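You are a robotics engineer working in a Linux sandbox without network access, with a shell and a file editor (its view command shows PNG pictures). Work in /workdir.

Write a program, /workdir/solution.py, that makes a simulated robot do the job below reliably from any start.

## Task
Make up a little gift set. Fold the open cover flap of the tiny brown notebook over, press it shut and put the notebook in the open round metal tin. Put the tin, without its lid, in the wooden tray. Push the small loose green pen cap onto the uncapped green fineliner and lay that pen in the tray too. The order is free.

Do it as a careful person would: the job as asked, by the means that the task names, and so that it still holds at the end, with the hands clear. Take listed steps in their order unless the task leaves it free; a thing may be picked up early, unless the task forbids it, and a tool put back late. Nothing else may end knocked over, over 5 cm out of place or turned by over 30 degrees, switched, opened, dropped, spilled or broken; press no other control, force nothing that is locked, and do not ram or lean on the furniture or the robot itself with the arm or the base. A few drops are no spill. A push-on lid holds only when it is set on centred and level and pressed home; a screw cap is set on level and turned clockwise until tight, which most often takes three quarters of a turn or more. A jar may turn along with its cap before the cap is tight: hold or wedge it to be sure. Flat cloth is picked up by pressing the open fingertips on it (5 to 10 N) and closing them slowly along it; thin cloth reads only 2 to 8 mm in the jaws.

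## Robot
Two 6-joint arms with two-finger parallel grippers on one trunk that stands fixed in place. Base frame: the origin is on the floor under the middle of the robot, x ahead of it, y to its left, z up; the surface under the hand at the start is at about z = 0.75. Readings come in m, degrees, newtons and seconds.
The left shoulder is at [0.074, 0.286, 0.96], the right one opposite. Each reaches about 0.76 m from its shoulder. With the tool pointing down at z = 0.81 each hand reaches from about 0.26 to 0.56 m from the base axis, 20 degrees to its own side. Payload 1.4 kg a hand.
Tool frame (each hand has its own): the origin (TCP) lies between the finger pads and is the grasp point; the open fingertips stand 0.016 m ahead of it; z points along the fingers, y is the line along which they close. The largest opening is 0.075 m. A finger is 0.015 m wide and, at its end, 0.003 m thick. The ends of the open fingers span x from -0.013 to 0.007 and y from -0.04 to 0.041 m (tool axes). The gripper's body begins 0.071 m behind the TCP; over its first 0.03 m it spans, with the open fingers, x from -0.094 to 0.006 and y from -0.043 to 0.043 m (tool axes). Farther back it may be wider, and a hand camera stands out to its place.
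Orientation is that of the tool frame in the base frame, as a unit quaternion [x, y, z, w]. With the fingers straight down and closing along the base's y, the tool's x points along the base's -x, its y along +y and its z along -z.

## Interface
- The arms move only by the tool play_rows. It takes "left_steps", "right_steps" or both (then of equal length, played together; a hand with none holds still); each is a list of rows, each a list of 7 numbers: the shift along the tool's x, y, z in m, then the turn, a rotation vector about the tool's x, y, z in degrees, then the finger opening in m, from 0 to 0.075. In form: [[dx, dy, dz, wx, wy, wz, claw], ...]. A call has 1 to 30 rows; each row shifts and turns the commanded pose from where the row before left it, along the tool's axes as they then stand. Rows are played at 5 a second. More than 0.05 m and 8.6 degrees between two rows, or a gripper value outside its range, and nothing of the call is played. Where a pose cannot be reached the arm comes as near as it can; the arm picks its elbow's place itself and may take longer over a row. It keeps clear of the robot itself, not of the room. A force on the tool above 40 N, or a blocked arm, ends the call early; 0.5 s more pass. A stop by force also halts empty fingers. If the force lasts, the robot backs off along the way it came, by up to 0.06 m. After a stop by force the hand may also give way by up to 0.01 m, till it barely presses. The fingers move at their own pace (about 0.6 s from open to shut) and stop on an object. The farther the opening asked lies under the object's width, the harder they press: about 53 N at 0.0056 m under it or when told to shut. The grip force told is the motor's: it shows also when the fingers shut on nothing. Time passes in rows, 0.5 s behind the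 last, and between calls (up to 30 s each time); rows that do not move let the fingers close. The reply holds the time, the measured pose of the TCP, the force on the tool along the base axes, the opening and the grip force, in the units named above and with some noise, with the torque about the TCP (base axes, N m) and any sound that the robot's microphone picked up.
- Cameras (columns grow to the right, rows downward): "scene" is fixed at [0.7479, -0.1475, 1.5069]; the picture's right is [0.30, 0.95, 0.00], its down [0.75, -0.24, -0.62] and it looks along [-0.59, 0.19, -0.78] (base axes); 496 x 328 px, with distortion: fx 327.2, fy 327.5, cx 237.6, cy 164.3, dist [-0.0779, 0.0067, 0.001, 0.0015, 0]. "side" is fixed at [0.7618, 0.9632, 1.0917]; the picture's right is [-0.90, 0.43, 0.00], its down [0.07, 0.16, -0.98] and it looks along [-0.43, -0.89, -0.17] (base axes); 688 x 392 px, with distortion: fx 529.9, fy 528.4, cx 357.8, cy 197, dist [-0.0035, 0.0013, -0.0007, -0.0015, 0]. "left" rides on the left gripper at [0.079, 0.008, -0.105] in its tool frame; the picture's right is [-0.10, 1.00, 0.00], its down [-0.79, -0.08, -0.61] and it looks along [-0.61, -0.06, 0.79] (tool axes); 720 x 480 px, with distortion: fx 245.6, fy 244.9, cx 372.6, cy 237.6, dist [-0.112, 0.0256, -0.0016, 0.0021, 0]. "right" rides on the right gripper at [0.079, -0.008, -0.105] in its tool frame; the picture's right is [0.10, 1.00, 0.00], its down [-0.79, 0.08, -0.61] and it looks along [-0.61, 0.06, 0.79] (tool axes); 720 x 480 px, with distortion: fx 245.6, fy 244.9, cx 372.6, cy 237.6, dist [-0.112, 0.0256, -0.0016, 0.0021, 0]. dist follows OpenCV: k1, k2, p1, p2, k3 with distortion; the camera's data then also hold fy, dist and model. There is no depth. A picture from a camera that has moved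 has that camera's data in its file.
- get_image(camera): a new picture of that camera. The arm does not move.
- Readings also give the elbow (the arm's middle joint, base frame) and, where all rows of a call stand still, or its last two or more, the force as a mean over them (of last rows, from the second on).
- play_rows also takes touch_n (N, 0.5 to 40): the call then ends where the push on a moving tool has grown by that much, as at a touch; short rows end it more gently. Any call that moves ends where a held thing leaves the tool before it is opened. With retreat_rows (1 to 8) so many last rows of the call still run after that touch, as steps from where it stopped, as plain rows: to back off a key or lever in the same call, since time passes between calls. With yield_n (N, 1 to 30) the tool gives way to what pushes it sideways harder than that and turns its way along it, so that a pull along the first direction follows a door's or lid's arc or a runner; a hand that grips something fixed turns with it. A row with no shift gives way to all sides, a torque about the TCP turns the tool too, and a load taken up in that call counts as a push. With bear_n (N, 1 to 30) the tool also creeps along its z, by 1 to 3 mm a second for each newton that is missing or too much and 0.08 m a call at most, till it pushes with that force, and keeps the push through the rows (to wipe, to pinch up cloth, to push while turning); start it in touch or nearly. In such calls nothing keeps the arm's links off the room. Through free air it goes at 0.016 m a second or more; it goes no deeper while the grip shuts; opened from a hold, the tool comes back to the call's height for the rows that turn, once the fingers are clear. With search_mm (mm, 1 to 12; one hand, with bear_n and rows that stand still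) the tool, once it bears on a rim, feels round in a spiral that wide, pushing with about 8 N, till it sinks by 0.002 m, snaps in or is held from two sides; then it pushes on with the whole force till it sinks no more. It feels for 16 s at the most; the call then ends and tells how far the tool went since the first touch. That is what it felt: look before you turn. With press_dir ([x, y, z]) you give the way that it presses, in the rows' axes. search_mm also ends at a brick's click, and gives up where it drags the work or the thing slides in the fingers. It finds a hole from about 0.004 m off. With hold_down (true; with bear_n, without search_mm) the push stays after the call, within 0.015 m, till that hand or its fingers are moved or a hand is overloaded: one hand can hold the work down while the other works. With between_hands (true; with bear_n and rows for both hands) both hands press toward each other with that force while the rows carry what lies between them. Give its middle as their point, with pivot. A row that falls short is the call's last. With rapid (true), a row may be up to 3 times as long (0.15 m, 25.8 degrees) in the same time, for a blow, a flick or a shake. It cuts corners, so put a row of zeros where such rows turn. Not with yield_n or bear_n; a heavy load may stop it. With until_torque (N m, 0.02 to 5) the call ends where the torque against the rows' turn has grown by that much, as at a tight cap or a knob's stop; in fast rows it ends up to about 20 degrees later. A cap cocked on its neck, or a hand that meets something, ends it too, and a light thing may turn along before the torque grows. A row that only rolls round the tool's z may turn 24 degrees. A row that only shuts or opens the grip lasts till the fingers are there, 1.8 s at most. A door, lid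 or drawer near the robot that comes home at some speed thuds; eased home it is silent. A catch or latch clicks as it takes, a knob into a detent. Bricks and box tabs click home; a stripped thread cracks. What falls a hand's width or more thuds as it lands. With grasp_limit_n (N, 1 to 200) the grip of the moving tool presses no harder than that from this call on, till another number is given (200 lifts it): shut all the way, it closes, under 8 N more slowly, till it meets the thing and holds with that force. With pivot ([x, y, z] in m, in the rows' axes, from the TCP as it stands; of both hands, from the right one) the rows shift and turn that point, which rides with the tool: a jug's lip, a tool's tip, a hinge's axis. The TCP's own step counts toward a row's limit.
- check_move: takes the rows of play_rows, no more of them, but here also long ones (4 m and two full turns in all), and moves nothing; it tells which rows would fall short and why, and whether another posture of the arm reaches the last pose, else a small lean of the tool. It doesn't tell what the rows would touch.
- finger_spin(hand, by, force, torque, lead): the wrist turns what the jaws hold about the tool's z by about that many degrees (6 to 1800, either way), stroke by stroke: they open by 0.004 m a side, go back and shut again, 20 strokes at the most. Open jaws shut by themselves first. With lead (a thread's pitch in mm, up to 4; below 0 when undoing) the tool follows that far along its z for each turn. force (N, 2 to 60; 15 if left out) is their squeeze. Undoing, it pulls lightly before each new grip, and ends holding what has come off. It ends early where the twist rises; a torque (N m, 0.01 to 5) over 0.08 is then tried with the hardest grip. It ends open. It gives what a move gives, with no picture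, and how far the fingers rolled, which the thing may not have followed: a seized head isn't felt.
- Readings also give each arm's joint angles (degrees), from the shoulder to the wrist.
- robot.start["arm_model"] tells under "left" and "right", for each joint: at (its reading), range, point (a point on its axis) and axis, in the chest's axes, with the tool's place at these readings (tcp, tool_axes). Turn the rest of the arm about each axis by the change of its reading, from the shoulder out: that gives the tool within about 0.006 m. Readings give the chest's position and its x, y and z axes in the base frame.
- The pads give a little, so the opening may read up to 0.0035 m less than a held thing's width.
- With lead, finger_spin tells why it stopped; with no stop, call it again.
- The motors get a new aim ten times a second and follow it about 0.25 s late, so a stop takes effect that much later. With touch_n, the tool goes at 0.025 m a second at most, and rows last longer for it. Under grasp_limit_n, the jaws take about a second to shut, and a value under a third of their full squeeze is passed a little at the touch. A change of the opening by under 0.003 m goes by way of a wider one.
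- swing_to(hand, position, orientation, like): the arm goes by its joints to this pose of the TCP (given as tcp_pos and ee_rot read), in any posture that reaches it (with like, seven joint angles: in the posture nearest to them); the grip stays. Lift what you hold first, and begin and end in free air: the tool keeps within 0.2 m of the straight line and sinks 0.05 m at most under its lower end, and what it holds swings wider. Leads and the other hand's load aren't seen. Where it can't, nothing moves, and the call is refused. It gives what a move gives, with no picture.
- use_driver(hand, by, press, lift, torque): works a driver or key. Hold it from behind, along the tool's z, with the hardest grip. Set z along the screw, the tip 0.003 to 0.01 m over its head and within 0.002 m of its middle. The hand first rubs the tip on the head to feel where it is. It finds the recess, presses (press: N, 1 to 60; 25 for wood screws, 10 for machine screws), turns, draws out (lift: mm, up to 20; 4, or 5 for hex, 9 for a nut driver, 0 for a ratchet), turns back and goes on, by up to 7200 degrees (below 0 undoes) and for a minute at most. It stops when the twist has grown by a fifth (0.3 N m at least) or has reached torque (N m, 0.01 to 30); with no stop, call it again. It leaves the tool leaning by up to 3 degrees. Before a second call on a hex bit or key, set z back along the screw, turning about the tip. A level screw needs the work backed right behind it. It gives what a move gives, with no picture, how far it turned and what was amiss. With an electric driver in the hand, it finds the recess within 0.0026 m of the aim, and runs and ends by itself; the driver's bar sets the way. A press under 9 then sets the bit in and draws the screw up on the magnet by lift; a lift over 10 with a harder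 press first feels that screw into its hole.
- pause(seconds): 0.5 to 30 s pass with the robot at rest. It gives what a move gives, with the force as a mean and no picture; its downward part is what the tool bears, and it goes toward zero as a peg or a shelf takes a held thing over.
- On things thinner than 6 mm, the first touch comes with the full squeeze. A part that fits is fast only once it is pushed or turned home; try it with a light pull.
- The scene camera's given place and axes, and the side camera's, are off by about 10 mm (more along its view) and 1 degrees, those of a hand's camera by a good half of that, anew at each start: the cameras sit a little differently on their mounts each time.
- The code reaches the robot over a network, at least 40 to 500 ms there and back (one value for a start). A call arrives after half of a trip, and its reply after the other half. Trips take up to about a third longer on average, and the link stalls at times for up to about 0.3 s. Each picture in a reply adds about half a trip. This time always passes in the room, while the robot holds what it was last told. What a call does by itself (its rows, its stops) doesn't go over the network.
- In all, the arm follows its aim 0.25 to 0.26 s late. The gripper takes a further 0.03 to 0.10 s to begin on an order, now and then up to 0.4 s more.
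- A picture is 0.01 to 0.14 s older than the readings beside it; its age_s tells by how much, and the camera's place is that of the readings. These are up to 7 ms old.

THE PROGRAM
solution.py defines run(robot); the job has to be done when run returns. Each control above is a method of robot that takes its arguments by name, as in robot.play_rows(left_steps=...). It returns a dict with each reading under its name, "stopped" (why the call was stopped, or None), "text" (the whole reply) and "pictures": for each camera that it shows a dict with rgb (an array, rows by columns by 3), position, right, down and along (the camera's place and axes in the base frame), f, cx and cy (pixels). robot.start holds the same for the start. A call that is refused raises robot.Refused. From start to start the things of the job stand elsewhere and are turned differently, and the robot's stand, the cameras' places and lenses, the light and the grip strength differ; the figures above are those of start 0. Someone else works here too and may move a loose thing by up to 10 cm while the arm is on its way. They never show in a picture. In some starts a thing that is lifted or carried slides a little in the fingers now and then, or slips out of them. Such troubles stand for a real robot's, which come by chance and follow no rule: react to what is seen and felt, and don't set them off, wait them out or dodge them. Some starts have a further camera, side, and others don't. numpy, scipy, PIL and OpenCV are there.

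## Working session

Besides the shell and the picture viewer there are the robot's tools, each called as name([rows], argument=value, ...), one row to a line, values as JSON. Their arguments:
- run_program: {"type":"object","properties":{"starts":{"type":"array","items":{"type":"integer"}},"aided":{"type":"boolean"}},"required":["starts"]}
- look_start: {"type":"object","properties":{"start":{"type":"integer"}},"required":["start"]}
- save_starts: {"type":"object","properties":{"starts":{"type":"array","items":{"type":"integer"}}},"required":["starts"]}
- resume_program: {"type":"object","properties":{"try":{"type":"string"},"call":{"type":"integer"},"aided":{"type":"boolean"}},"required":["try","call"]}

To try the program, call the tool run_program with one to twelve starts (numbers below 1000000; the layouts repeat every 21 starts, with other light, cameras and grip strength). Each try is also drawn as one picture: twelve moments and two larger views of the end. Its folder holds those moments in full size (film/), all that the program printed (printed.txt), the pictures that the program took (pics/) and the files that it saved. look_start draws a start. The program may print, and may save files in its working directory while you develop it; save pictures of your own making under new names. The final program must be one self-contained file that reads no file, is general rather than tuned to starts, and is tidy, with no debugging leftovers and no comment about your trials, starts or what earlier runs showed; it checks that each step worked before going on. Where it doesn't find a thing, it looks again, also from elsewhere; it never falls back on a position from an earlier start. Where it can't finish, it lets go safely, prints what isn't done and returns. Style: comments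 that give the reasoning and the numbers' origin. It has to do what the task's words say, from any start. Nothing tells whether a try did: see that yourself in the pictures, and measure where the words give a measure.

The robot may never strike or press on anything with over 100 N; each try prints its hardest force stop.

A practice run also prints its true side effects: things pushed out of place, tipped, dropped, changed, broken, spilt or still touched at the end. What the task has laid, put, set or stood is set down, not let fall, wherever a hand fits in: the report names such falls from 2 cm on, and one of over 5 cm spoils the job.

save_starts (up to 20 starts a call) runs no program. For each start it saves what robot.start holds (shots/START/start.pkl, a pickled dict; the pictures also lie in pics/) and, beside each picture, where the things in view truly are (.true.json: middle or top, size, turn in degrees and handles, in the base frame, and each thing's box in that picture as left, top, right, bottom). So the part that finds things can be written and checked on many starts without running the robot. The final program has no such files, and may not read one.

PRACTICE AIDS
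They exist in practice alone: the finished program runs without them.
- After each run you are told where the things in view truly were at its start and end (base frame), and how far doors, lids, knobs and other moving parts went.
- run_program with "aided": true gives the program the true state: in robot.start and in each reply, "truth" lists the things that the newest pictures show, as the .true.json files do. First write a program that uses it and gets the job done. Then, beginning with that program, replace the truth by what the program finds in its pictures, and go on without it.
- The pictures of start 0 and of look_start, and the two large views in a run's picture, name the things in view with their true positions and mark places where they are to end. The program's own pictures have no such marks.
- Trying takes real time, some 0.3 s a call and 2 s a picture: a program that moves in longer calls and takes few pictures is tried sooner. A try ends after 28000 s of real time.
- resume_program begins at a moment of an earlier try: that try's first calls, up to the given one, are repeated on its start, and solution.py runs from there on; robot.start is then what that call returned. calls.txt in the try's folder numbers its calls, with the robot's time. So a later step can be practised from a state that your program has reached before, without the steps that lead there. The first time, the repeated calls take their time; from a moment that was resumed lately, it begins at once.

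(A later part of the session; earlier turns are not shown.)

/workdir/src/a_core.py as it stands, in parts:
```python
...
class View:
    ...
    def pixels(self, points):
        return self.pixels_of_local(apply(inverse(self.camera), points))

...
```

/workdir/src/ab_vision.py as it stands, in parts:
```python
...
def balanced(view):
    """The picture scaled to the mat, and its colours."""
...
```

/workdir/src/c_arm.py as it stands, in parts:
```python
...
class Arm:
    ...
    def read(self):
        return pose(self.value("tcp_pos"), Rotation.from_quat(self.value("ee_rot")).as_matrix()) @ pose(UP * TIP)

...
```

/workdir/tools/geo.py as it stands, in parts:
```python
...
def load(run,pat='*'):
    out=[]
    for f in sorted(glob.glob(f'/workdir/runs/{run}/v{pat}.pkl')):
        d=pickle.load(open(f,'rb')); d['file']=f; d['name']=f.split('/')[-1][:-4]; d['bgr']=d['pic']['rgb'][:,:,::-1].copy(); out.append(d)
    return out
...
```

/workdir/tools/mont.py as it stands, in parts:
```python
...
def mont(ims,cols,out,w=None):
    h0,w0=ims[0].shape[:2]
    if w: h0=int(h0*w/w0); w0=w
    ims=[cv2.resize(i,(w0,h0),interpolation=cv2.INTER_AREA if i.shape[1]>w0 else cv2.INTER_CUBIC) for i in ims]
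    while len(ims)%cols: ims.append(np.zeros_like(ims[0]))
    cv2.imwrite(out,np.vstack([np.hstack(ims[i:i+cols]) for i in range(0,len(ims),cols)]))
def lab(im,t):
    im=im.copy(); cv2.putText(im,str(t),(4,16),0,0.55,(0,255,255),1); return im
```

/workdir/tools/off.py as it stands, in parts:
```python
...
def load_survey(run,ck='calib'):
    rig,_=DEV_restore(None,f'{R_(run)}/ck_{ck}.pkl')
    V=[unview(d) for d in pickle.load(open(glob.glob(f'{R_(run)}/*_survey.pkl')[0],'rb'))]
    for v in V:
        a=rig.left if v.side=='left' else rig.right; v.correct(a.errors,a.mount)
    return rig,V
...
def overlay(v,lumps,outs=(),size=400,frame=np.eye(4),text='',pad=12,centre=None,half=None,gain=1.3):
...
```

```bash
cd /workdir && cat src/b_calib.py src/c_arm.py src/dev.py src/e3.py tools/off.py; cat /tmp/t.py
```

```text
# ---------------------------------------------------------------- calibration

# Where the gripper itself stands in a hand's picture (pixels), with room for the mount's error.
GRIPPER_IN_VIEW = np.array([[270, 190], [470, 190], [580, 330], [540, 480], [190, 480], [140, 330]])


def features(view):
    """SIFT points as rays in the camera's axes: once from the picture as it is, and once from the
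    picture laid flat on the desk, where things look alike from very different sides."""
    grey = cv2.cvtColor(view.rgb, cv2.COLOR_RGB2GRAY)
    mask = cv2.fillPoly(np.full(grey.shape, 255, np.uint8), [GRIPPER_IN_VIEW], 0)
    x, y = np.meshgrid(np.arange(0.05, 1.0, 0.0012), np.arange(-0.7, 0.6, 0.0012))
    source = view.pixels(np.stack([x, y, np.full_like(x, TABLE + 0.005)], axis=-1)).astype(np.float32)
    flat_mask = cv2.erode(sample(mask, source), np.ones((15, 15))) // 255
    sift = cv2.SIFT_create(1200, contrastThreshold=0.015, enable_precise_upscale=True)
    sets = []
    for image, allowed in ((grey, mask), (sample(grey, source), flat_mask)):
        points, descriptors = sift.detectAndCompute(image, allowed)
        if len(points) < 10:
            sets.append(None)
            continue
        pixels = np.array([point.pt for point in points])
        sets.append((view.local_rays(pixels if image is grey else sample(source, pixels)),
                     unit(descriptors).astype(np.float32)))
    return sets


def shared_rays(first, second):
    """Pairs of rays to the same points in two pictures that agree on one camera move."""
    pairs = [np.zeros((0, 2, 3))]
    for a, b in zip(first, second):
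        if a and b:
            distance = 2 - 2 * a[1] @ b[1].T
            rows = np.arange(len(distance))
            best, runner_up = np.argpartition(distance, 1, axis=1)[:, :2].T
            clear = distance[rows, best] < 0.7 ** 2 * distance[rows, runner_up]     # Lowe's ratio
            keep = clear & (distance.argmin(axis=0)[best] == rows)
            pairs.append(np.stack([a[0][keep], b[0][best[keep]]], axis=1))
    pairs = np.concatenate(pairs)
    if len(pairs) < 12:
        return pairs[:0]
    flat = pairs[:, :, :2] / pairs[:, :, 2:]
    agree = cv2.findEssentialMat(flat[:, 0].copy(), flat[:, 1].copy(), np.eye(3), cv2.RANSAC, 0.999, 0.006)[1]
    return pairs[:0] if agree is None or agree.sum() < 10 else pairs[agree.ravel() > 0]


def fingertips(views):
    """Pixels of the two open fingertips: the peaks of the black shapes that stay in every picture."""
    still = np.median([view.rgb.max(axis=2) for view in views], axis=0).astype(np.float32)
    column, row = np.round(views[0].matrix[:2, 2]).astype(int)
    tips = []
    for left in (column - 125, column - 5):
        part = still[row - 75:row + 20, left:left + 120]
        # Eight times enlarged, the half-way grey gives the outline to a fraction of a pixel.
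        large = cv2.resize(part, None, fx=8, fy=8, interpolation=cv2.INTER_CUBIC)
        dark = large < (np.percentile(part, 2) + np.median(part)) / 2
        labels, stats = cv2.connectedComponentsWithStats(dark.astype(np.uint8))[1:3]
        rows, columns = np.nonzero(labels == 1 + stats[1:, cv2.CC_STAT_AREA].argmax())
        peak = np.array([columns[rows < rows.min() + 12].mean(), rows.min()])
        tips.append((peak - 3.5) / 8 + [left, row - 75])
    return np.array(tips)


def calibrate(arms, views):
    """Find each arm's errors: rays to the same point must meet, and the fingertips must stand in
    the pictures where the sheet's measures of the tool put them."""
    found = [features(view) for view in views]
    links = [(i, j, shared_rays(found[i], found[j])) for i in range(len(views)) for j in range(i)]
    first = np.concatenate([[i] * len(pairs) for i, _, pairs in links]).astype(int)
    second = np.concatenate([[j] * len(pairs) for _, j, pairs in links]).astype(int)
    rays = np.concatenate([pairs for _, _, pairs in links])
    own = [[view for view in views if view.side == arm.side] for arm in arms]
    tips = [fingertips(some) for some in own]
    # The corner of each fingertip nearest the camera, half-way through its 3 mm.
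    corners = np.array([[0.007, -OPEN / 2 - 0.0015, 0], [0.007, OPEN / 2 + 0.0015, 0]])
    for arm, some in zip(arms, own):
        mean = np.mean([view.mount for view in some], axis=0)
        arm.mount = pose(mean[:3, 3], Rotation.from_matrix(mean[:3, :3]).as_matrix())

    def misses(x):
        """By what angle each pair of rays misses, and by how many pixels each fingertip."""
        tip_misses = []
        for arm, some, seen, values in zip(arms, own, tips, x.reshape(2, -1)):
            arm.errors = Errors(values)
            for view in some:
                view.correct(arm.errors, arm.mount)
            tip_misses.append(some[0].pixels(apply(some[0].tool, corners)) - seen)
        cameras = np.array([view.camera for view in views])
        a = np.einsum("nij,nj->ni", cameras[first, :3, :3], rays[:, 0])
        b = np.einsum("nij,nj->ni", cameras[second, :3, :3], rays[:, 1])
        base = cameras[second, :3, 3] - cameras[first, :3, 3]
        across_a, across_b = np.cross(base, a), np.cross(base, b)
        scale = np.sqrt(np.sum(across_a ** 2 + across_b ** 2, axis=1))
        return np.sum(across_a * b, axis=1) / scale, np.ravel(tip_misses)

    def residuals(x, tolerance):
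        angles, pixels = misses(x)
        # Cauchy's loss: wrong pairs, and things that were moved meanwhile, count for little.
        return np.r_[np.sign(angles) * np.sqrt(np.log1p((angles / tolerance) ** 2)), 4 * pixels, 2 * x]

    x = np.zeros(2 * Errors.COUNT)
    for tolerance in (0.03, 0.006, 0.002):      # rad; the last is half a pixel
        x = least_squares(residuals, x, args=(tolerance,), max_nfev=12, ftol=1e-4).x
    angles, pixels = misses(x)
    DEV_calib(arms, x, angles, pixels, tips)
    return np.count_nonzero(np.abs(angles) < 0.003)


# ---------------------------------------------------------------- moving

class Arm:
    """One arm. Goals are true poses of the point between the fingertips."""

    def __init__(self, rig, side):
        self.rig, self.side = rig, side
        self.sign = 1 if side == "left" else -1
        self.chain = Chain(rig.reading["arm_model"][side], np.array(rig.reading["chest position"]))
        self.errors, self.mount = Errors(), None
        self.command = self.read
        self.opening = OPEN
        self.swing, self.last_angle = 0.0, self.q[0]

    def value(self, name):
        return np.array(self.rig.reading[f"{self.side}_{name}"])

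    @property
    def q(self):
        return np.radians(self.value("joint angles"))[JOINTS]

    @property
    def read(self):
        return pose(self.value("tcp_pos"), Rotation.from_quat(self.value("ee_rot")).as_matrix()) @ pose(UP * TIP)

    @property
    def pose(self):
        return self.errors.correction(self.chain.forward(self.q), self.swing) @ self.read

    @property
    def width(self):
        return float(self.value("gripper_width"))

    @property
    def force(self):
        return self.value("mean force" if f"{self.side}_mean force" in self.rig.reading else "force")

    def note_swing(self):
        """Follow which side of its play the first joint leans on."""
        self.swing = np.clip(self.swing + (self.q[0] - self.last_angle) / 0.002, -1, 1)
        self.last_angle = self.q[0]

    def bearing(self, point):
        return heading(np.asarray(point)[:2] - self.chain.points[0, :2])

    def joints_for(self, goal):
        """The readings that go with a true pose, and how far they fall short."""
        # Start from the elbow-up posture that faces the goal.
        bearing = self.bearing(goal[:3, 3])
        roll = (heading(-goal[:3, 0]) - bearing + np.pi) % (2 * np.pi) - np.pi
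        q = np.array([-self.sign * bearing, 0.7, 1.6, 0.8, np.pi / 2, self.sign * roll])
        q = np.clip(q, *self.chain.limits.T)
        for _ in range(3):
            q, short = self.chain.solve(inverse(self.errors.correction(self.chain.forward(q), 0)) @ goal, q)
        return q, short

    def rows_through(self, commands):
        """Rows that take the command through these poses; they are steps of the TCP in its own axes."""
        rows = []
        for command in commands:
            step = pose(UP * TIP) @ inverse(self.command) @ command @ pose(-UP * TIP)
            rows.append(np.r_[step[:3, 3], np.degrees(rotvec(step[:3, :3])), self.opening].tolist())
            self.command = command
        return rows

    def path(self, goal, speed):
        """Commands along a straight line. The tool turns as its joints would turn it, which
        keeps the wrist from going round the side on which its range ends."""
        start, q_start = self.command, self.chain.solve(self.command, self.q)[0]
        q_end = self.joints_for(goal)[0]
        end = self.chain.forward(q_end)[0]
        distance = np.linalg.norm(end[:3, 3] - start[:3, 3])
        count = max(1, int(np.ceil(distance / (0.2 * speed))))
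        while True:
            shares = np.arange(1, count + 1) / count
            commands = [pose((1 - s) * start[:3, 3] + s * end[:3, 3],
                             self.chain.forward((1 - s) * q_start + s * q_end)[0][:3, :3]) for s in shares]
            turns = [np.linalg.norm(rotvec(a[:3, :3].T @ b[:3, :3])) for a, b in zip([start] + commands, commands)]
            if max(turns) < np.radians(8) or count > 90:    # a row may turn 8.6 degrees
                return commands
            count = max(count + 1, int(sum(turns) / np.radians(8)))

    def play(self, commands, rest=0, **options):
        rows = self.rows_through(list(commands))
        rows += [[0.0] * 6 + [self.opening]] * rest
        return self.rig.play({self: rows}, **options)

    def move(self, goal, speed=0.18, rest=0, **options):
        return self.play(self.path(goal, speed), rest, **options)

    def look(self):
        return View(self.rig.robot.get_image(camera=self.side)["pictures"][self.side], self)


class Rig:
    """The robot, its newest readings and its two arms."""

    def __init__(self, robot):
        self.robot, self.reading = robot, robot.start
        self.left, self.right = Arm(self, "left"), Arm(self, "right")
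        self.arms = [self.left, self.right]

    def play(self, rows, **options):
        """Play rows for one arm or both; returns why they were stopped, or None."""
        count = max(map(len, rows.values()))
        padded = {arm: own + [[0.0] * 6 + [arm.opening]] * (count - len(own)) for arm, own in rows.items()}
        for first in range(0, count, 30):
            steps = {f"{arm.side}_steps": own[first:first + 30] for arm, own in padded.items()}
            self.reading = self.robot.play_rows(**steps, **options)
            for arm in self.arms:
                arm.note_swing()
            if self.reading["stopped"]:
                for arm in rows:
                    arm.command = arm.read
                return self.reading["stopped"]
        return None


# Poses from which the left hand surveys the desk; the right hand's are their mirror images.
# They spread over the working space and turn each wrist joint both ways, so that the errors can be
# told apart. x, y, height over the desk (m); yaw, pitch, roll (degrees).
SURVEY = [(0.36, 0.26, 0.20, 10, 0, 0), (0.48, 0.24, 0.13, -35, 15, -18), (0.44, 0.18, 0.19, -85, 0, 12),
          (0.34, 0.12, 0.10, -70, 18, 20), (0.33, 0.06, 0.17, -25, -8, -5), (0.44, 0.10, 0.09, 25, 5, -20),
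          (0.52, 0.06, 0.16, 0, 22, 0), (0.46, -0.02, 0.09, -45, 0, 0), (0.36, -0.06, 0.14, -100, 15, 0),
          (0.40, -0.04, 0.19, 15, 8, -22)]


def parking_pose(arm):
    return pose([0.30, 0.40 * arm.sign, TABLE + 0.20], pointing_down(0.0))


def survey(rig):
    rig.play({arm: arm.rows_through(arm.path(parking_pose(arm), 0.18)) for arm in rig.arms})
    views = []
    for arm in rig.arms:
        for x, y, height, *angles in SURVEY:
            yaw, pitch, roll = np.radians(angles)
            arm.move(pose([x, y * arm.sign, TABLE + height], pointing_down(yaw * arm.sign, pitch, roll * arm.sign)), rest=1)
            views.append(arm.look())
        arm.move(parking_pose(arm))
    return views


import pickle, time, os, traceback
np.set_printoptions(precision=4, suppress=True, linewidth=200)
_LOG=[None]
def DEV(*a):
    if _LOG[0] is None: print(*a)
    else: print(*a,file=_LOG[0],flush=True)
def mm(v): return np.round(1000*np.asarray(v),1)
def dg(v): return np.round(np.degrees(v),1)
_KNOWN=('_tcp_pos','_ee_rot','_force','mean force','_ft_torque','_gripper_width','_joint angles','_elbow','z of')
class DevRobot:
    def __init__(s,robot):
        s.robot=robot; s.start=robot.start; s.Refused=robot.Refused; s.n=0; s.truth=robot.start.get('truth'); s.t=0
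        _LOG[0]=open('log.txt','w'); _DEVR[0]=s
    def __getattr__(s,f):
        def call(**kw):
            r=getattr(s.robot,f)(**kw); s.n+=1; s.t=r.get('t',s.t)
            ex={k:v for k,v in r.items() if not k.endswith(_KNOWN) and k not in('text','t','truth','taken','pictures','chest position','chest axes') and v is not None}
            if ex and not (f=='check_move' and 'short' not in r['text']): DEV('   call',s.n,f,'t',s.t,ex)
            s.truth=r.get('truth'); return r
        return call
_DEVR=[None]
def DEV_true(*names):
    s=_DEVR[0]
    if not s.truth: return
    out=[]
    for n in names:
        c=[t for t in s.truth if t['name']==n and (n!='pen cap' or abs(t['yaw']+123)>0.5 and t['size'][0]==0.011) and (n!='fineliner pen' or t['size'][2]==0.141)]
        t=max(c,key=lambda t:t['centre'][1]) if c else None
        DEV('   TRUE',n,t and {k:v for k,v in t.items() if k in('centre','yaw','tilt','now','foot_top_z')}); out.append(t)
    return out
def DEV_calib(arms,x,angles,pixels,tips):
    DEV('calib n',len(angles),'good',(np.abs(angles)<0.003).sum(),'med mrad',np.median(np.abs(angles)*1000).round(2),'tip px',pixels.round(1))
    for a in arms:
        e=a.errors; DEV('  dq',dg(e.offsets),'base',mm(e.base),'cam',mm(e.mount_shift),dg(rotvec(e.mount_turn)),'sag',e.sag.round(2),'play',np.degrees(e.play).round(2))
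def DEV_save(name,obj):
    pickle.dump(obj,open(f'{_DEVR[0].n:03d}_{name}.pkl','wb'))
def _plain(o):
    return {k:v for k,v in o.__dict__.items() if k not in ('rig','values','colours','edges')}
def DEV_view(view,tag=''):
    if _DEVR[0] is not None: DEV_save(f'view_{view.side}_{tag}',_plain(view))
def unview(d):
    v=View.__new__(View); v.__dict__.update(d); v.values=v.colours=v.edges=None; return v
def DEV_state(rig,name,extra=None):
    DEV('CHECKPOINT',name,'call',_DEVR[0].n,'t',_DEVR[0].t)
    pickle.dump(dict(n=_DEVR[0].n,extra=extra,reading={k:v for k,v in rig.reading.items() if k!='pictures'},arms=[{k:(_plain(v) if k in('chain','errors') else v) for k,v in _plain(a).items()} for a in rig.arms]),open(f'ck_{name}.pkl','wb'))
def DEV_restore(robot,path):
    d=pickle.load(open(path,'rb')); rig=Rig.__new__(Rig); rig.robot=robot; rig.reading=d['reading']; rig.arms=[]
    for s in d['arms']:
        a=Arm.__new__(Arm); a.__dict__.update(s); a.rig=rig
        a.chain=Chain.__new__(Chain); a.chain.__dict__.update(s['chain']); a.errors=Errors(); a.errors.__dict__.update(s['errors']); rig.arms.append(a)
    rig.left,rig.right=rig.arms
    if robot is not None: robot.n=d['n']
    return rig,d['extra']
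def DEV_arm(a,tag='',goal=None):
    T=a.pose
    DEV(f'[{_DEVR[0].n} {_DEVR[0].t}]',tag,a.side,'p',mm(T[:3,3]),*(() if goal is None else ('err',mm(T[:3,3]-goal[:3,3]),dg(rotvec(T[:3,:3]@goal[:3,:3].T)))),'lag',mm(a.read[:3,3]-a.command[:3,3]),'F',a.force.round(1),'w',mm(a.width),a.value('gripper_force'))

def run(robot):
    robot=DevRobot(robot); rig=Rig(robot)
    views=survey(rig)
    DEV_save('survey',[_plain(v) for v in views])
    DEV_view(View(robot.get_image(camera='scene')['pictures']['scene']),'scene')
    DEV_save('truth',robot.truth)
    t=time.time(); calibrate(rig.arms,views); DEV('time',time.time()-t)
    DEV_state(rig,'calib')
import sys,glob,os
sys.path.insert(0,'/workdir/tools')
from mont import *
for f in sorted(glob.glob('/workdir/src/[a-y]_*.py'))+['/workdir/src/dev.py']:
    exec(compile(open(f).read(),f,'exec'))
def R_(run): return glob.glob(f'/workdir/runs/{run}*')[0]
def load_survey(run,ck='calib'):
    rig,_=DEV_restore(None,f'{R_(run)}/ck_{ck}.pkl')
    V=[unview(d) for d in pickle.load(open(glob.glob(f'{R_(run)}/*_survey.pkl')[0],'rb'))]
    for v in V:
        a=rig.left if v.side=='left' else rig.right; v.correct(a.errors,a.mount)
    return rig,V
def load_views(run,pat='*'):
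    out=[]
    for f in sorted(glob.glob(f'{R_(run)}/{pat}.pkl')):
        if '_view_' in f:
            v=unview(pickle.load(open(f,'rb'))); v.name=os.path.basename(f)[:-4].replace('_view',''); out.append(v)
    return out
def topview(v,c,half,res,z):
    x,y=np.meshgrid(c[0]+np.arange(half[0],-half[0],-res),c[1]+np.arange(half[1],-half[1],-res),indexing='ij')
    return sample(v.rgb,v.pixels(np.stack([x,y,0*x+z],-1)))[:,:,::-1].copy()
def old(run,rig):
    out=[]
    for f in sorted(glob.glob(f'/workdir/runs/{run}/v*.pkl')):
        d=pickle.load(open(f,'rb'))
        if d['cam']=='scene': continue
        rig.reading=d['r']; a=getattr(rig,d['cam']); a.note_swing(); out.append(View(d['pic'],a))
    return out
def R_(run):
    return '/workdir/runs/'+run if os.path.isdir('/workdir/runs/'+run) else glob.glob(f'/workdir/runs/{run}*')[0]
def overlay(v,lumps,outs=(),size=400,frame=np.eye(4),text='',pad=12,centre=None,half=None,gain=1.3):
    P=[v.pixels(apply(frame,l)) for l in lumps]; A=np.vstack(P+[o.pixels for o in outs]).clip([-20,-20],[740,500])
    c=(A.min(0)+A.max(0))/2 if centre is None else np.array(centre); h=half or np.ptp(A,axis=0).max()/2+pad; k=size/2/h
    M=np.array([[k,0,size/2-k*c[0]],[0,k,size/2-k*c[1]]])
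    im=cv2.warpAffine(np.clip(v.rgb[:,:,::-1]*gain,0,255).astype(np.uint8),M,(size,size),flags=cv2.INTER_CUBIC)
    f=lambda p:((p@M[:,:2].T+M[:,2])*16).clip(-1e6,1e6).astype(np.int32)
    for l in lumps:
        L=apply(inverse(v.camera)@frame,l); h=L[cv2.convexHull((L[:,:2]/np.maximum(L[:,2:],1e-3)).astype(np.float32),returnPoints=False)[:,0]]
        t=np.linspace(0,1,8)[:,None,None]; h=(h*(1-t)+np.roll(h,-1,0)*t).transpose(1,0,2).reshape(-1,3)
        cv2.polylines(im,[f(v.pixels_of_local(h))],True,(255,255,255),1,cv2.LINE_AA,4)
    for o in outs:
        for p,fr in zip(f(o.pixels),o.free): cv2.circle(im,tuple(map(int,p)),16,(0,0,255) if fr else (255,0,255),-1,cv2.LINE_AA,4)
    return lab(im,text)
exec(open('/workdir/tools/off.py').read())
rig,V=load_survey('006_start7')
W=old('004_start7',rig); X=old('005_start7',rig)
def near(v,col,p,r):
    c=[b for b in blobs(v,col) if np.linalg.norm(v.on_plane(b[::5],p[2]).mean(0)-p)<r]
    return Outline(v,max(c,key=len)) if c else None
def shape_fit(fn,p0,sig,T0,outs,name):
    Ts=[]
    keep=[]
    for o in outs:
        c=o.view.on_plane(o.patch[::3],T0[2,3]+0.003).mean(0); m=np.vstack(placed(fn(p0),T0)); m=(m.min(0)+m.max(0))/2
        T,_,e=fit(fn(p0),shifted(T0,(c-m)*[1,1,0]*(name=='cap')),[o],[.02,.02,.01,.01,.01,.2],steps=60)
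        a=o.agreement(placed(fn(p0),T))
        if a[0]>0.75 and a[1]>0.75: Ts.append(T); keep.append(o)
    idx=np.argsort([-len(o.patch) for o in keep])[:10]; Ts=[Ts[i] for i in idx]; keep=[keep[i] for i in idx]
    n=len(p0)
    def st(x): return p0+x[:n]*sig,[pose(T[:3,3]+y[:3]*0.01,T[:3,:3]@turn(y[3:]*[.007,.007,.1])) for T,y in zip(Ts,x[n:].reshape(-1,6))]
    def res(x):
        p,TT=st(x); s=fn(p); return np.r_[np.concatenate([o.misses(placed(s,T)) for o,T in zip(keep,TT)]),x]
    r=least_squares(res,np.zeros(n+6*len(Ts)),loss='cauchy',f_scale=0.7,max_nfev=25,diff_step=1e-4); p,TT=st(r.x)
    print(name,len(keep),p.round(2),'z',mm([T[2,3]-T0[2,3] for T in TT]),np.median(np.abs(r.fun)))
    return [overlay(o.view,placed(fn(p),T),[o]) for o,T in list(zip(keep,TT))[:4]]
ims=[]
off=np.array([0,-0.012,0])
def go(name,col,p,r,fn,p0,sig,T0,views):
    ims.extend(shape_fit(fn,np.array(p0,float),np.array(sig),T0,[o for o in (near(v,col,np.array(p)+off,r) for v in views) if o],name))
m=1e-3
go('cap','green',(0.391,0.191,0.756),0.025,lambda p:[l@turn([p[5],0,0]).T*m for l in (lathe((0,p[0]),(p[1],p[6])),box((p[1]-37,p[1]),(-p[2],p[2]),(p[3],p[4])))],[4.8,26.5,1.5,5,6.6,-0.5,4.8],[1,2,1,1,1,.5,1],pose([0.40,0.183,0.7548],turn(UP*np.radians(225))),W[:4]+V)
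go('pen','green',(0.319,0.13,0.755),0.045,lambda p:[l*m for l in (lathe((-118,p[1]),(-115,p[0]),(0,p[0])),lathe((-2,p[2]),(p[3],p[6]),(p[4],p[5])))],[4.6,4,3.7,12.5,17,1.8,3.7],[1,1,1,2,2,1,1],pose([0.28,0.12,0.7546],turn(UP*np.radians(178))),W[:4]+V+X)
def bk(p):
    H=np.array([0,-16,4]); c=box((-25,25),(p[2],p[3]),(p[4]-1.5,p[4]),1.5)
    return [l*m for l in (box((-25,25),(p[0],p[1]),(0,p[8]),1.5),box((-p[5],p[5]),(-16,p[6]),(0,p[7]),1),box((-25,25),(p[0],-16),(0,5)),(c-H)@turn([np.radians(131.4),0,0]).T+H)]
go('book','notebook',(0.42,-0.10,0.756),0.04,bk,[-18.5,18.5,-17,18.5,8,23,15.5,6.3,1.5],[2,2,2,2,1,1,1,.5,.5],pose([0.418,-0.099,0.75],turn(UP*-0.03)),W[4:]+V+X)
go('tray','wood',(0.561,0.164,0.76),0.05,lambda p:[np.vstack([box((-100,100),(-p[0],p[0]),(p[1],p[1]),p[3]),box((-100+p[2],100-p[2]),(-p[0]+p[2],p[0]-p[2]),(0,0),p[3])])*m],[55,18,0,1],[2,2,3,1],pose([0.57,0.145,0.75],turn(UP*np.radians(93))),V)
mont(ims,4,'/workdir/v/a.png')
```

```bash
cd /workdir && mv src/ab_vision.py src/a_vision.py && time python /tmp/t.py
```

```text
cap 10 [ 5.15 26.51  1.75  5.66  6.54 -0.03  5.22] z [ -5.7  -7.2  -6.9 -11.6  -8.1 -12.  -11.4 -17.7 -15.5  -3.3] 0.09478194171486695
pen 10 [ 4.65  3.65  3.68 12.56 16.4   2.    3.38] z [ -3.   -4.8  -3.7  -5.6  -6.1  -2.7  -5.  -13.1  -5.3  -3.6] 0.13547897910650136
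book 10 [-15.93  19.47 -17.24  19.67   7.17  22.78  15.87   6.02  -0.  ] z [ -6.3  -7.4  -9.8 -17.9  -9.7 -10.9  -7.8  -9.7 -22.1 -13.5] 0.10704911833563092
tray 10 [55.17 16.6   0.39  0.73] z [ -8.4 -10.3 -14.3  -9.1  -8.7 -12.2 -13.4 -11.1 -10.   -7.4] 0.11668019803041615
real	0m12.925s
user	0m17.486s
sys	0m0.646s
```

View /workdir/v/a.png

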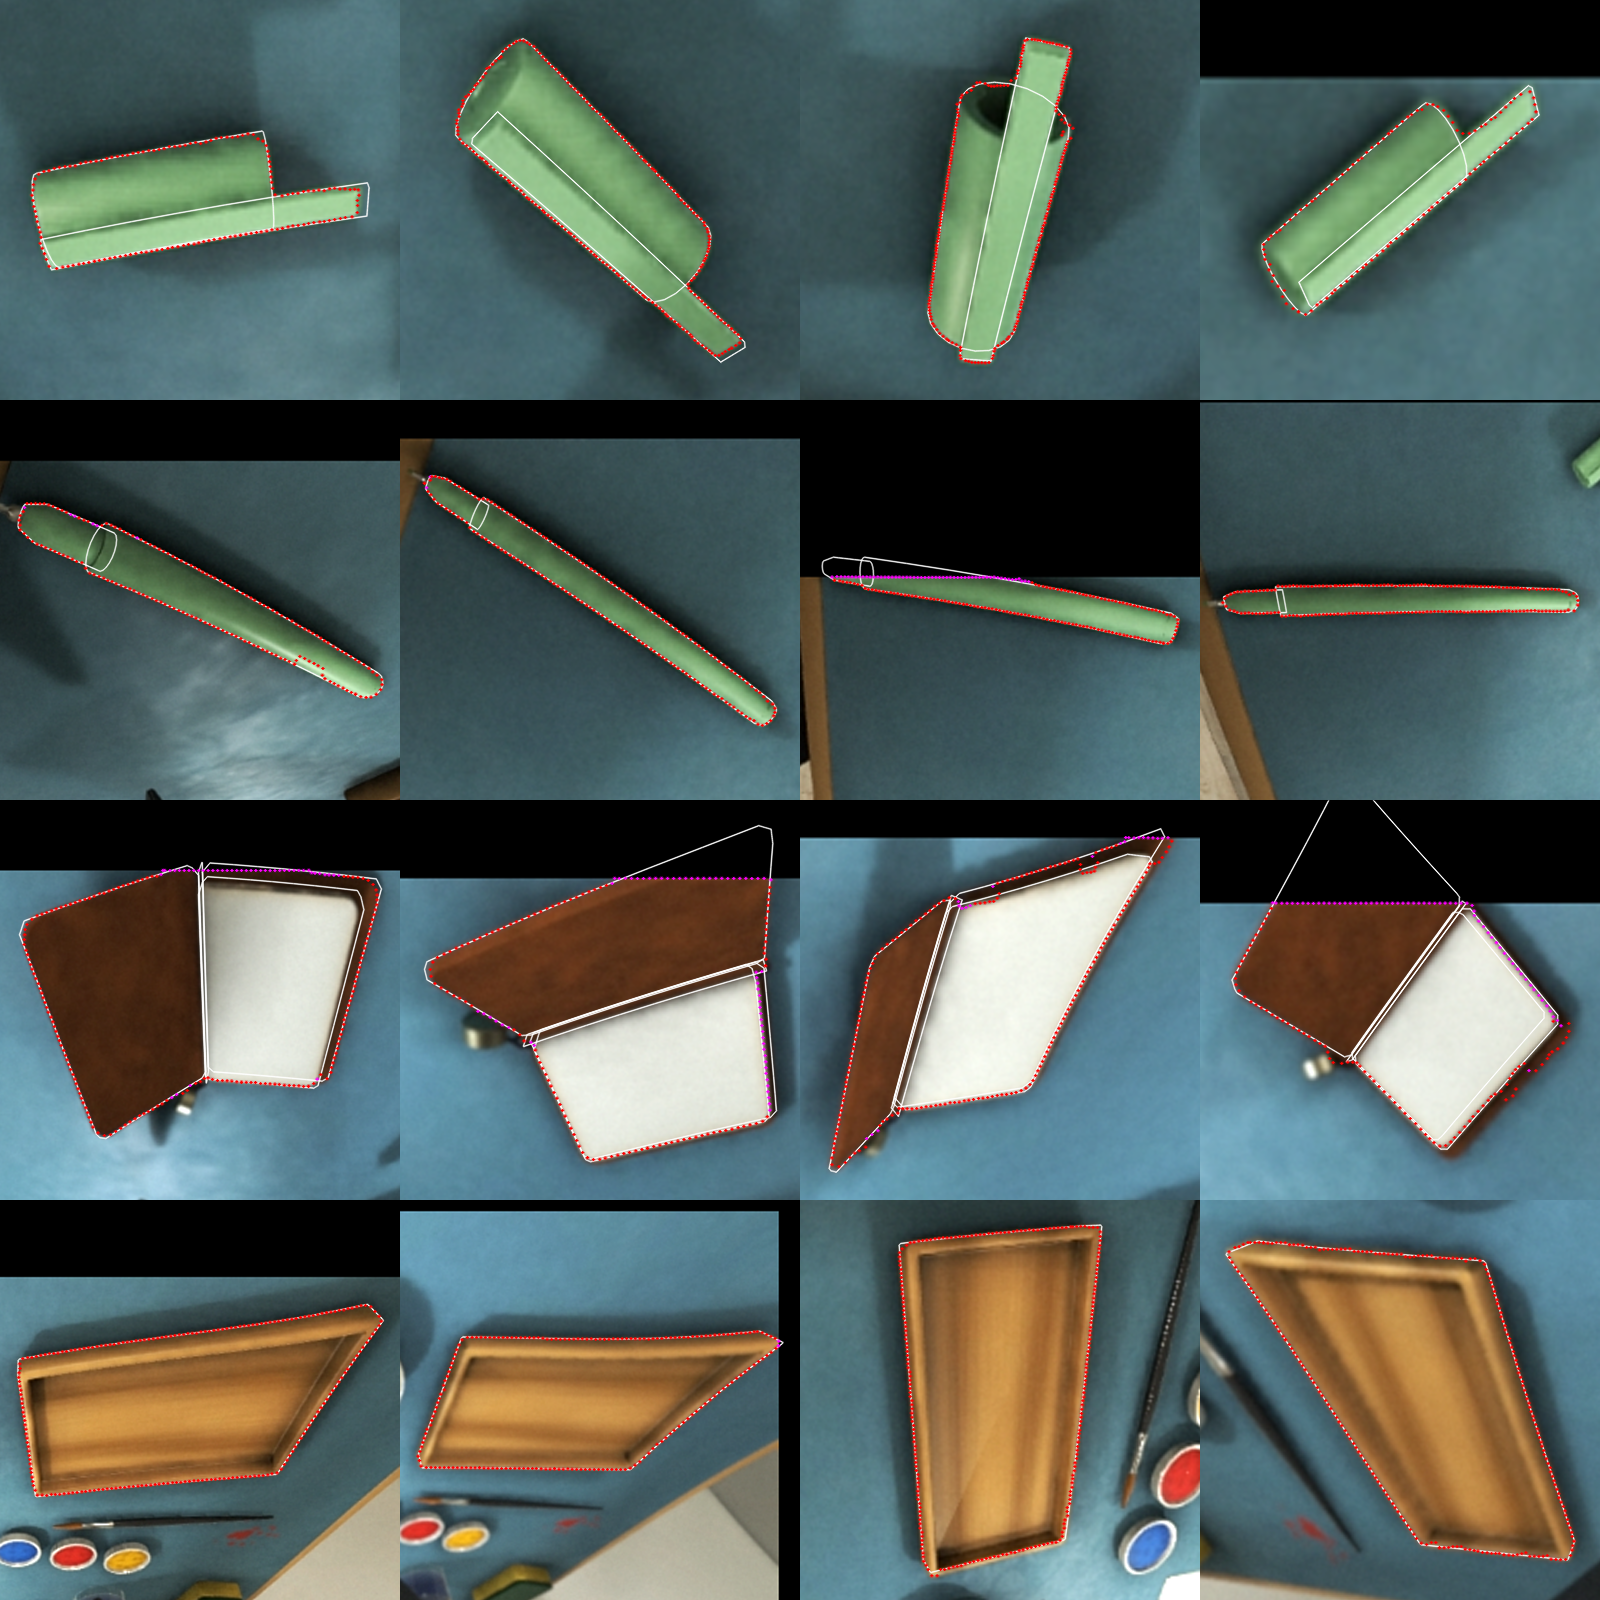

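```bash
cd /workdir && cat tools/mont.py; cat > /tmp/t2.py <<'E'
exec(open('/workdir/tools/off.py').read())
rig,V=load_survey('006_start7')
mont([lab(cv2.resize(v.rgb[:,:,::-1],None,fx=.55,fy=.55,interpolation=cv2.INTER_AREA),str(i)) for i,v in enumerate(V)],4,'/workdir/v/a.png')
for t in pickle.load(open(glob.glob('runs/006_start7/*truth.pkl')[0],'rb')): print({k:v for k,v in t.items() if k not in ('box',)})
E
python /tmp/t2.py | cut -c1-330; ls runs/006_start7 runs/005_start7 | head -30
```

```text
import cv2,numpy as np,sys
def mont(ims,cols,out,w=None):
    h0,w0=ims[0].shape[:2]
    if w: h0=int(h0*w/w0); w0=w
    ims=[cv2.resize(i,(w0,h0),interpolation=cv2.INTER_AREA if i.shape[1]>w0 else cv2.INTER_CUBIC) for i in ims]
    while len(ims)%cols: ims.append(np.zeros_like(ims[0]))
    cv2.imwrite(out,np.vstack([np.hstack(ims[i:i+cols]) for i in range(0,len(ims),cols)]))
def lab(im,t):
    im=im.copy(); cv2.putText(im,str(t),(4,16),0,0.55,(0,255,255),1); return im
{'name': 'tiny notebook cover', 'centre': [0.42, -0.113, 0.764], 'handles': [[0.42, -0.124, 0.777]], 'moves': 'turns', 'axis': [1.0, 0.0, 0.0], 'pivot': [0.42, -0.1, 0.754], 'now': 131.4, 'shut_open': [0.0, 180.0]}
{'name': 'tiny notebook', 'centre': [0.42, -0.084, 0.753], 'size': [0.038, 0.053, 0.005], 'yaw': -90.0, 'tilt': 0, 'foot_top_z': [0.75, 0.755]}
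{'name': 'round tin', 'centre': [0.549, -0.014, 0.764], 'size': [0.078, 0.078, 0.027], 'yaw': -150.0, 'tilt': 0, 'foot_top_z': [0.75, 0.777]}
{'name': 'wooden display tray', 'centre': [0.561, 0.164, 0.759], 'size': [0.2, 0.11, 0.018], 'yaw': -85.0, 'tilt': 0, 'foot_top_z': [0.75, 0.768]}
{'name': 'fineliner pen', 'centre': [0.319, 0.13, 0.755], 'size': [0.009, 0.009, 0.141], 'yaw': -90.0, 'tilt': 90, 'foot_top_z': [0.75, 0.759]}
{'name': 'pen cap', 'centre': [0.391, 0.191, 0.756], 'size': [0.011, 0.011, 0.037], 'yaw': -45.0, 'tilt': 90, 'foot_top_z': [0.748, 0.764]}
{'name': 'thirteenth tiny sketchbook leaf', 'centre': [0.605, -0.36, 0.769], 'handles': [[0.605, -0.365, 0.781]], 'moves': 'turns', 'axis': [1.0, 0.02, 0.0], 'pivot': [0.605, -0.352, 0.755], 'now': 111.0, 'shut_open': [0.0, 180.0]}
{'name': 'tiny sketchbook cover', 'centre': [0.605, -0.365, 0.766], 'handles': [[0.605, -0.376, 0.78]], 'moves': 'turns', 'axis': [1.0, 0.02, 0.0], 'pivot': [0.605, -0.352, 0.755], 'now': 126.2, 'shut_open': [0.0, 180.0]}
{'name': 'coral pen button', 'centre': [0.587, -0.497, 0.755], 'handles': [[0.582, -0.501, 0.755]], 'moves': 'slides', 'axis': [0.67, 0.75, 0.01], 'now': -0.0, 'shut_open': [0.0, 0.006]}
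{'name': 'cobalt pen button', 'centre': [0.596, -0.468, 0.755], 'handles': [[0.593, -0.473, 0.755]], 'moves': 'slides', 'axis': [0.49, 0.87, 0.01], 'now': -0.0, 'shut_open': [0.0, 0.006]}
{'name': 'twelfth tiny sketchbook leaf', 'centre': [0.605, -0.337, 0.759], 'handles': [[0.604, -0.324, 0.761]], 'moves': 'turns', 'axis': [1.0, 0.02, 0.0], 'pivot': [0.605, -0.352, 0.755], 'now': 6.8, 'shut_open': [0.0, 180.0]}
{'name': 'eleventh tiny sketchbook leaf', 'centre': [0.604, -0.337, 0.758], 'handles': [[0.604, -0.324, 0.759]], 'moves': 'turns', 'axis': [1.0, 0.02, 0.0], 'pivot': [0.605, -0.352, 0.755], 'now': 4.7, 'shut_open': [0.0, 180.0]}
{'name': 'tenth tiny sketchbook leaf', 'centre': [0.605, -0.337, 0.757], 'handles': [[0.604, -0.323, 0.758]], 'moves': 'turns', 'axis': [1.0, 0.02, 0.0], 'pivot': [0.605, -0.352, 0.755], 'now': 3.2, 'shut_open': [0.0, 180.0]}
{'name': 'eighth tiny sketchbook leaf', 'centre': [0.604, -0.337, 0.756], 'handles': [[0.604, -0.323, 0.756]], 'moves': 'turns', 'axis': [1.0, 0.02, 0.0], 'pivot': [0.605, -0.352, 0.755], 'now': 1.2, 'shut_open': [0.0, 180.0]}
{'name': 'tiny sketchbook', 'centre': [0.605, -0.336, 0.753], 'size': [0.038, 0.053, 0.006], 'yaw': -89.0, 'tilt': 0, 'foot_top_z': [0.75, 0.756]}
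{'name': 'tiny notebook charm', 'centre': [0.451, -0.106, 0.755], 'moves': 'turns', 'axis': [-0.69, -0.72, 0.0], 'pivot': [0.446, -0.102, 0.755], 'now': 0.0, 'shut_open': [-70.0, 70.0]}
runs/005_start7:
calls.txt
film
film.png
pics
printed.txt
solution.py
start.pkl
v001_scene_clear.pkl
v002_left_cal.pkl
v003_left_cal.pkl
v004_left_cal.pkl
v005_left_cal.pkl
v006_left_cal.pkl
v007_left_cal.pkl
v008_left_cal.pkl
v009_left_cal.pkl
v010_left_cal.pkl
v011_left_cal.pkl
v012_left_cal.pkl
v013_left_cal.pkl
v014_left_cal.pkl
v015_left_cal.pkl
v016_left_cal.pkl
v017_left_cal.pkl
v018_left_cal.pkl
v019_left_cal.pkl
v020_left_cal.pkl
v021_left_cal.pkl
v022_left_cal.pkl
```

View /workdir/v/a.png

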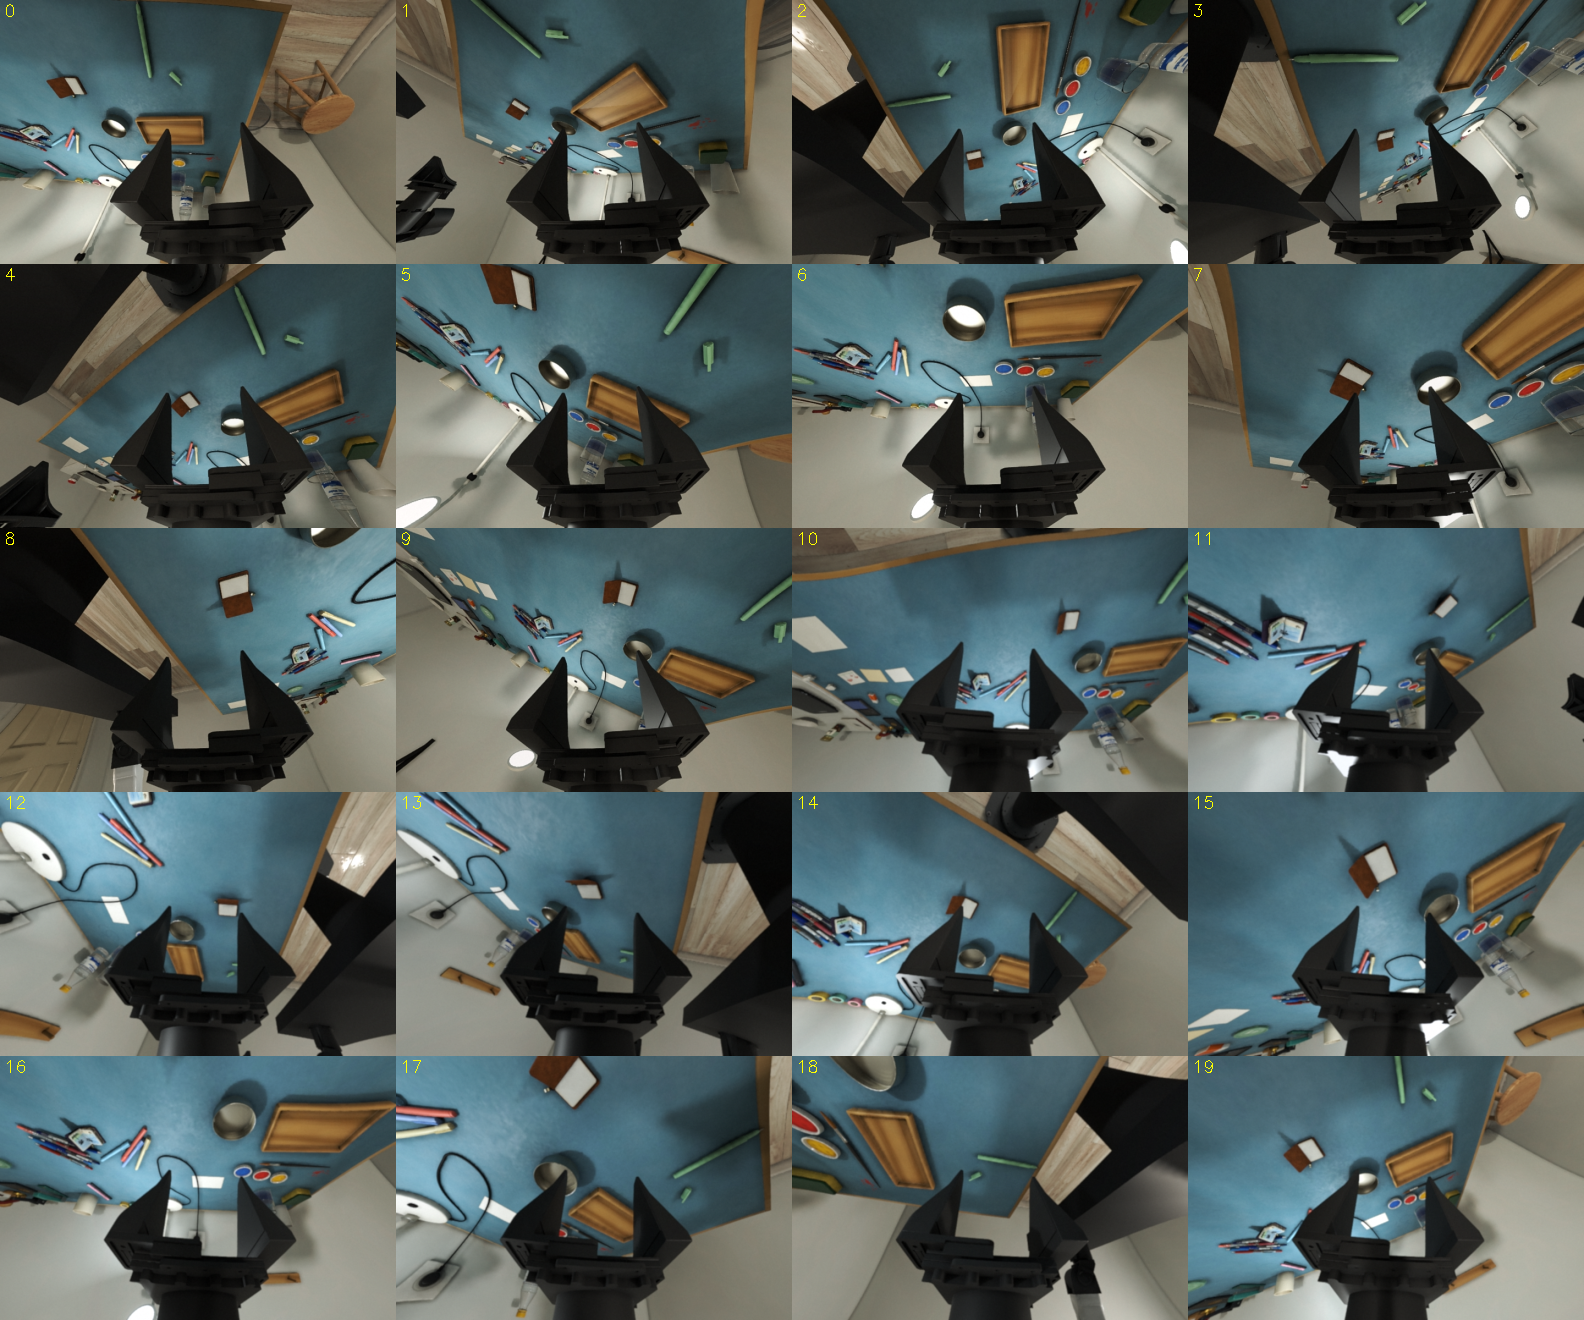

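```bash
cd /workdir && cat > /tmp/t2.py <<'E'
exec(open('/workdir/tools/off.py').read())
ims=[]
for s in (7,1,16):
    rig,V=load_survey(f'006_start{s}')
    c=np.array([t for t in pickle.load(open(glob.glob(f'runs/006_start{s}/*truth.pkl')[0],'rb')) if t['name']=='round tin'][0]['centre'])
    V=[v for v in V if 30<v.pixels(c)[1]<190 and 60<v.pixels(c)[0]<660]
    V.sort(key=lambda v:np.linalg.norm(v.camera[:3,3]-c))
    for v in V[:4]:
        p=v.pixels(c); h=int(245*0.06/np.linalg.norm(v.camera[:3,3]-c))
        ims.append(overlay(v,[],[],centre=p,half=h) if 0 else cv2.resize(cv2.getRectSubPix(v.rgb[:,:,::-1].copy(),(2*h,2*h),tuple(p)),(330,330),interpolation=cv2.INTER_CUBIC))
        val,col=balanced(v); b=np.log((val[...,2]+.03)/(val[...,0]+.03))
        b=cv2.applyColorMap(np.clip(128+b*180,0,255).astype(np.uint8),cv2.COLORMAP_JET)
        ims.append(cv2.resize(cv2.getRectSubPix(b,(2*h,2*h),tuple(p)),(330,330),interpolation=cv2.INTER_CUBIC))
mont(ims,6,'/workdir/v/a.png',260)
E
python /tmp/t2.py
```

```text
(no output)
```

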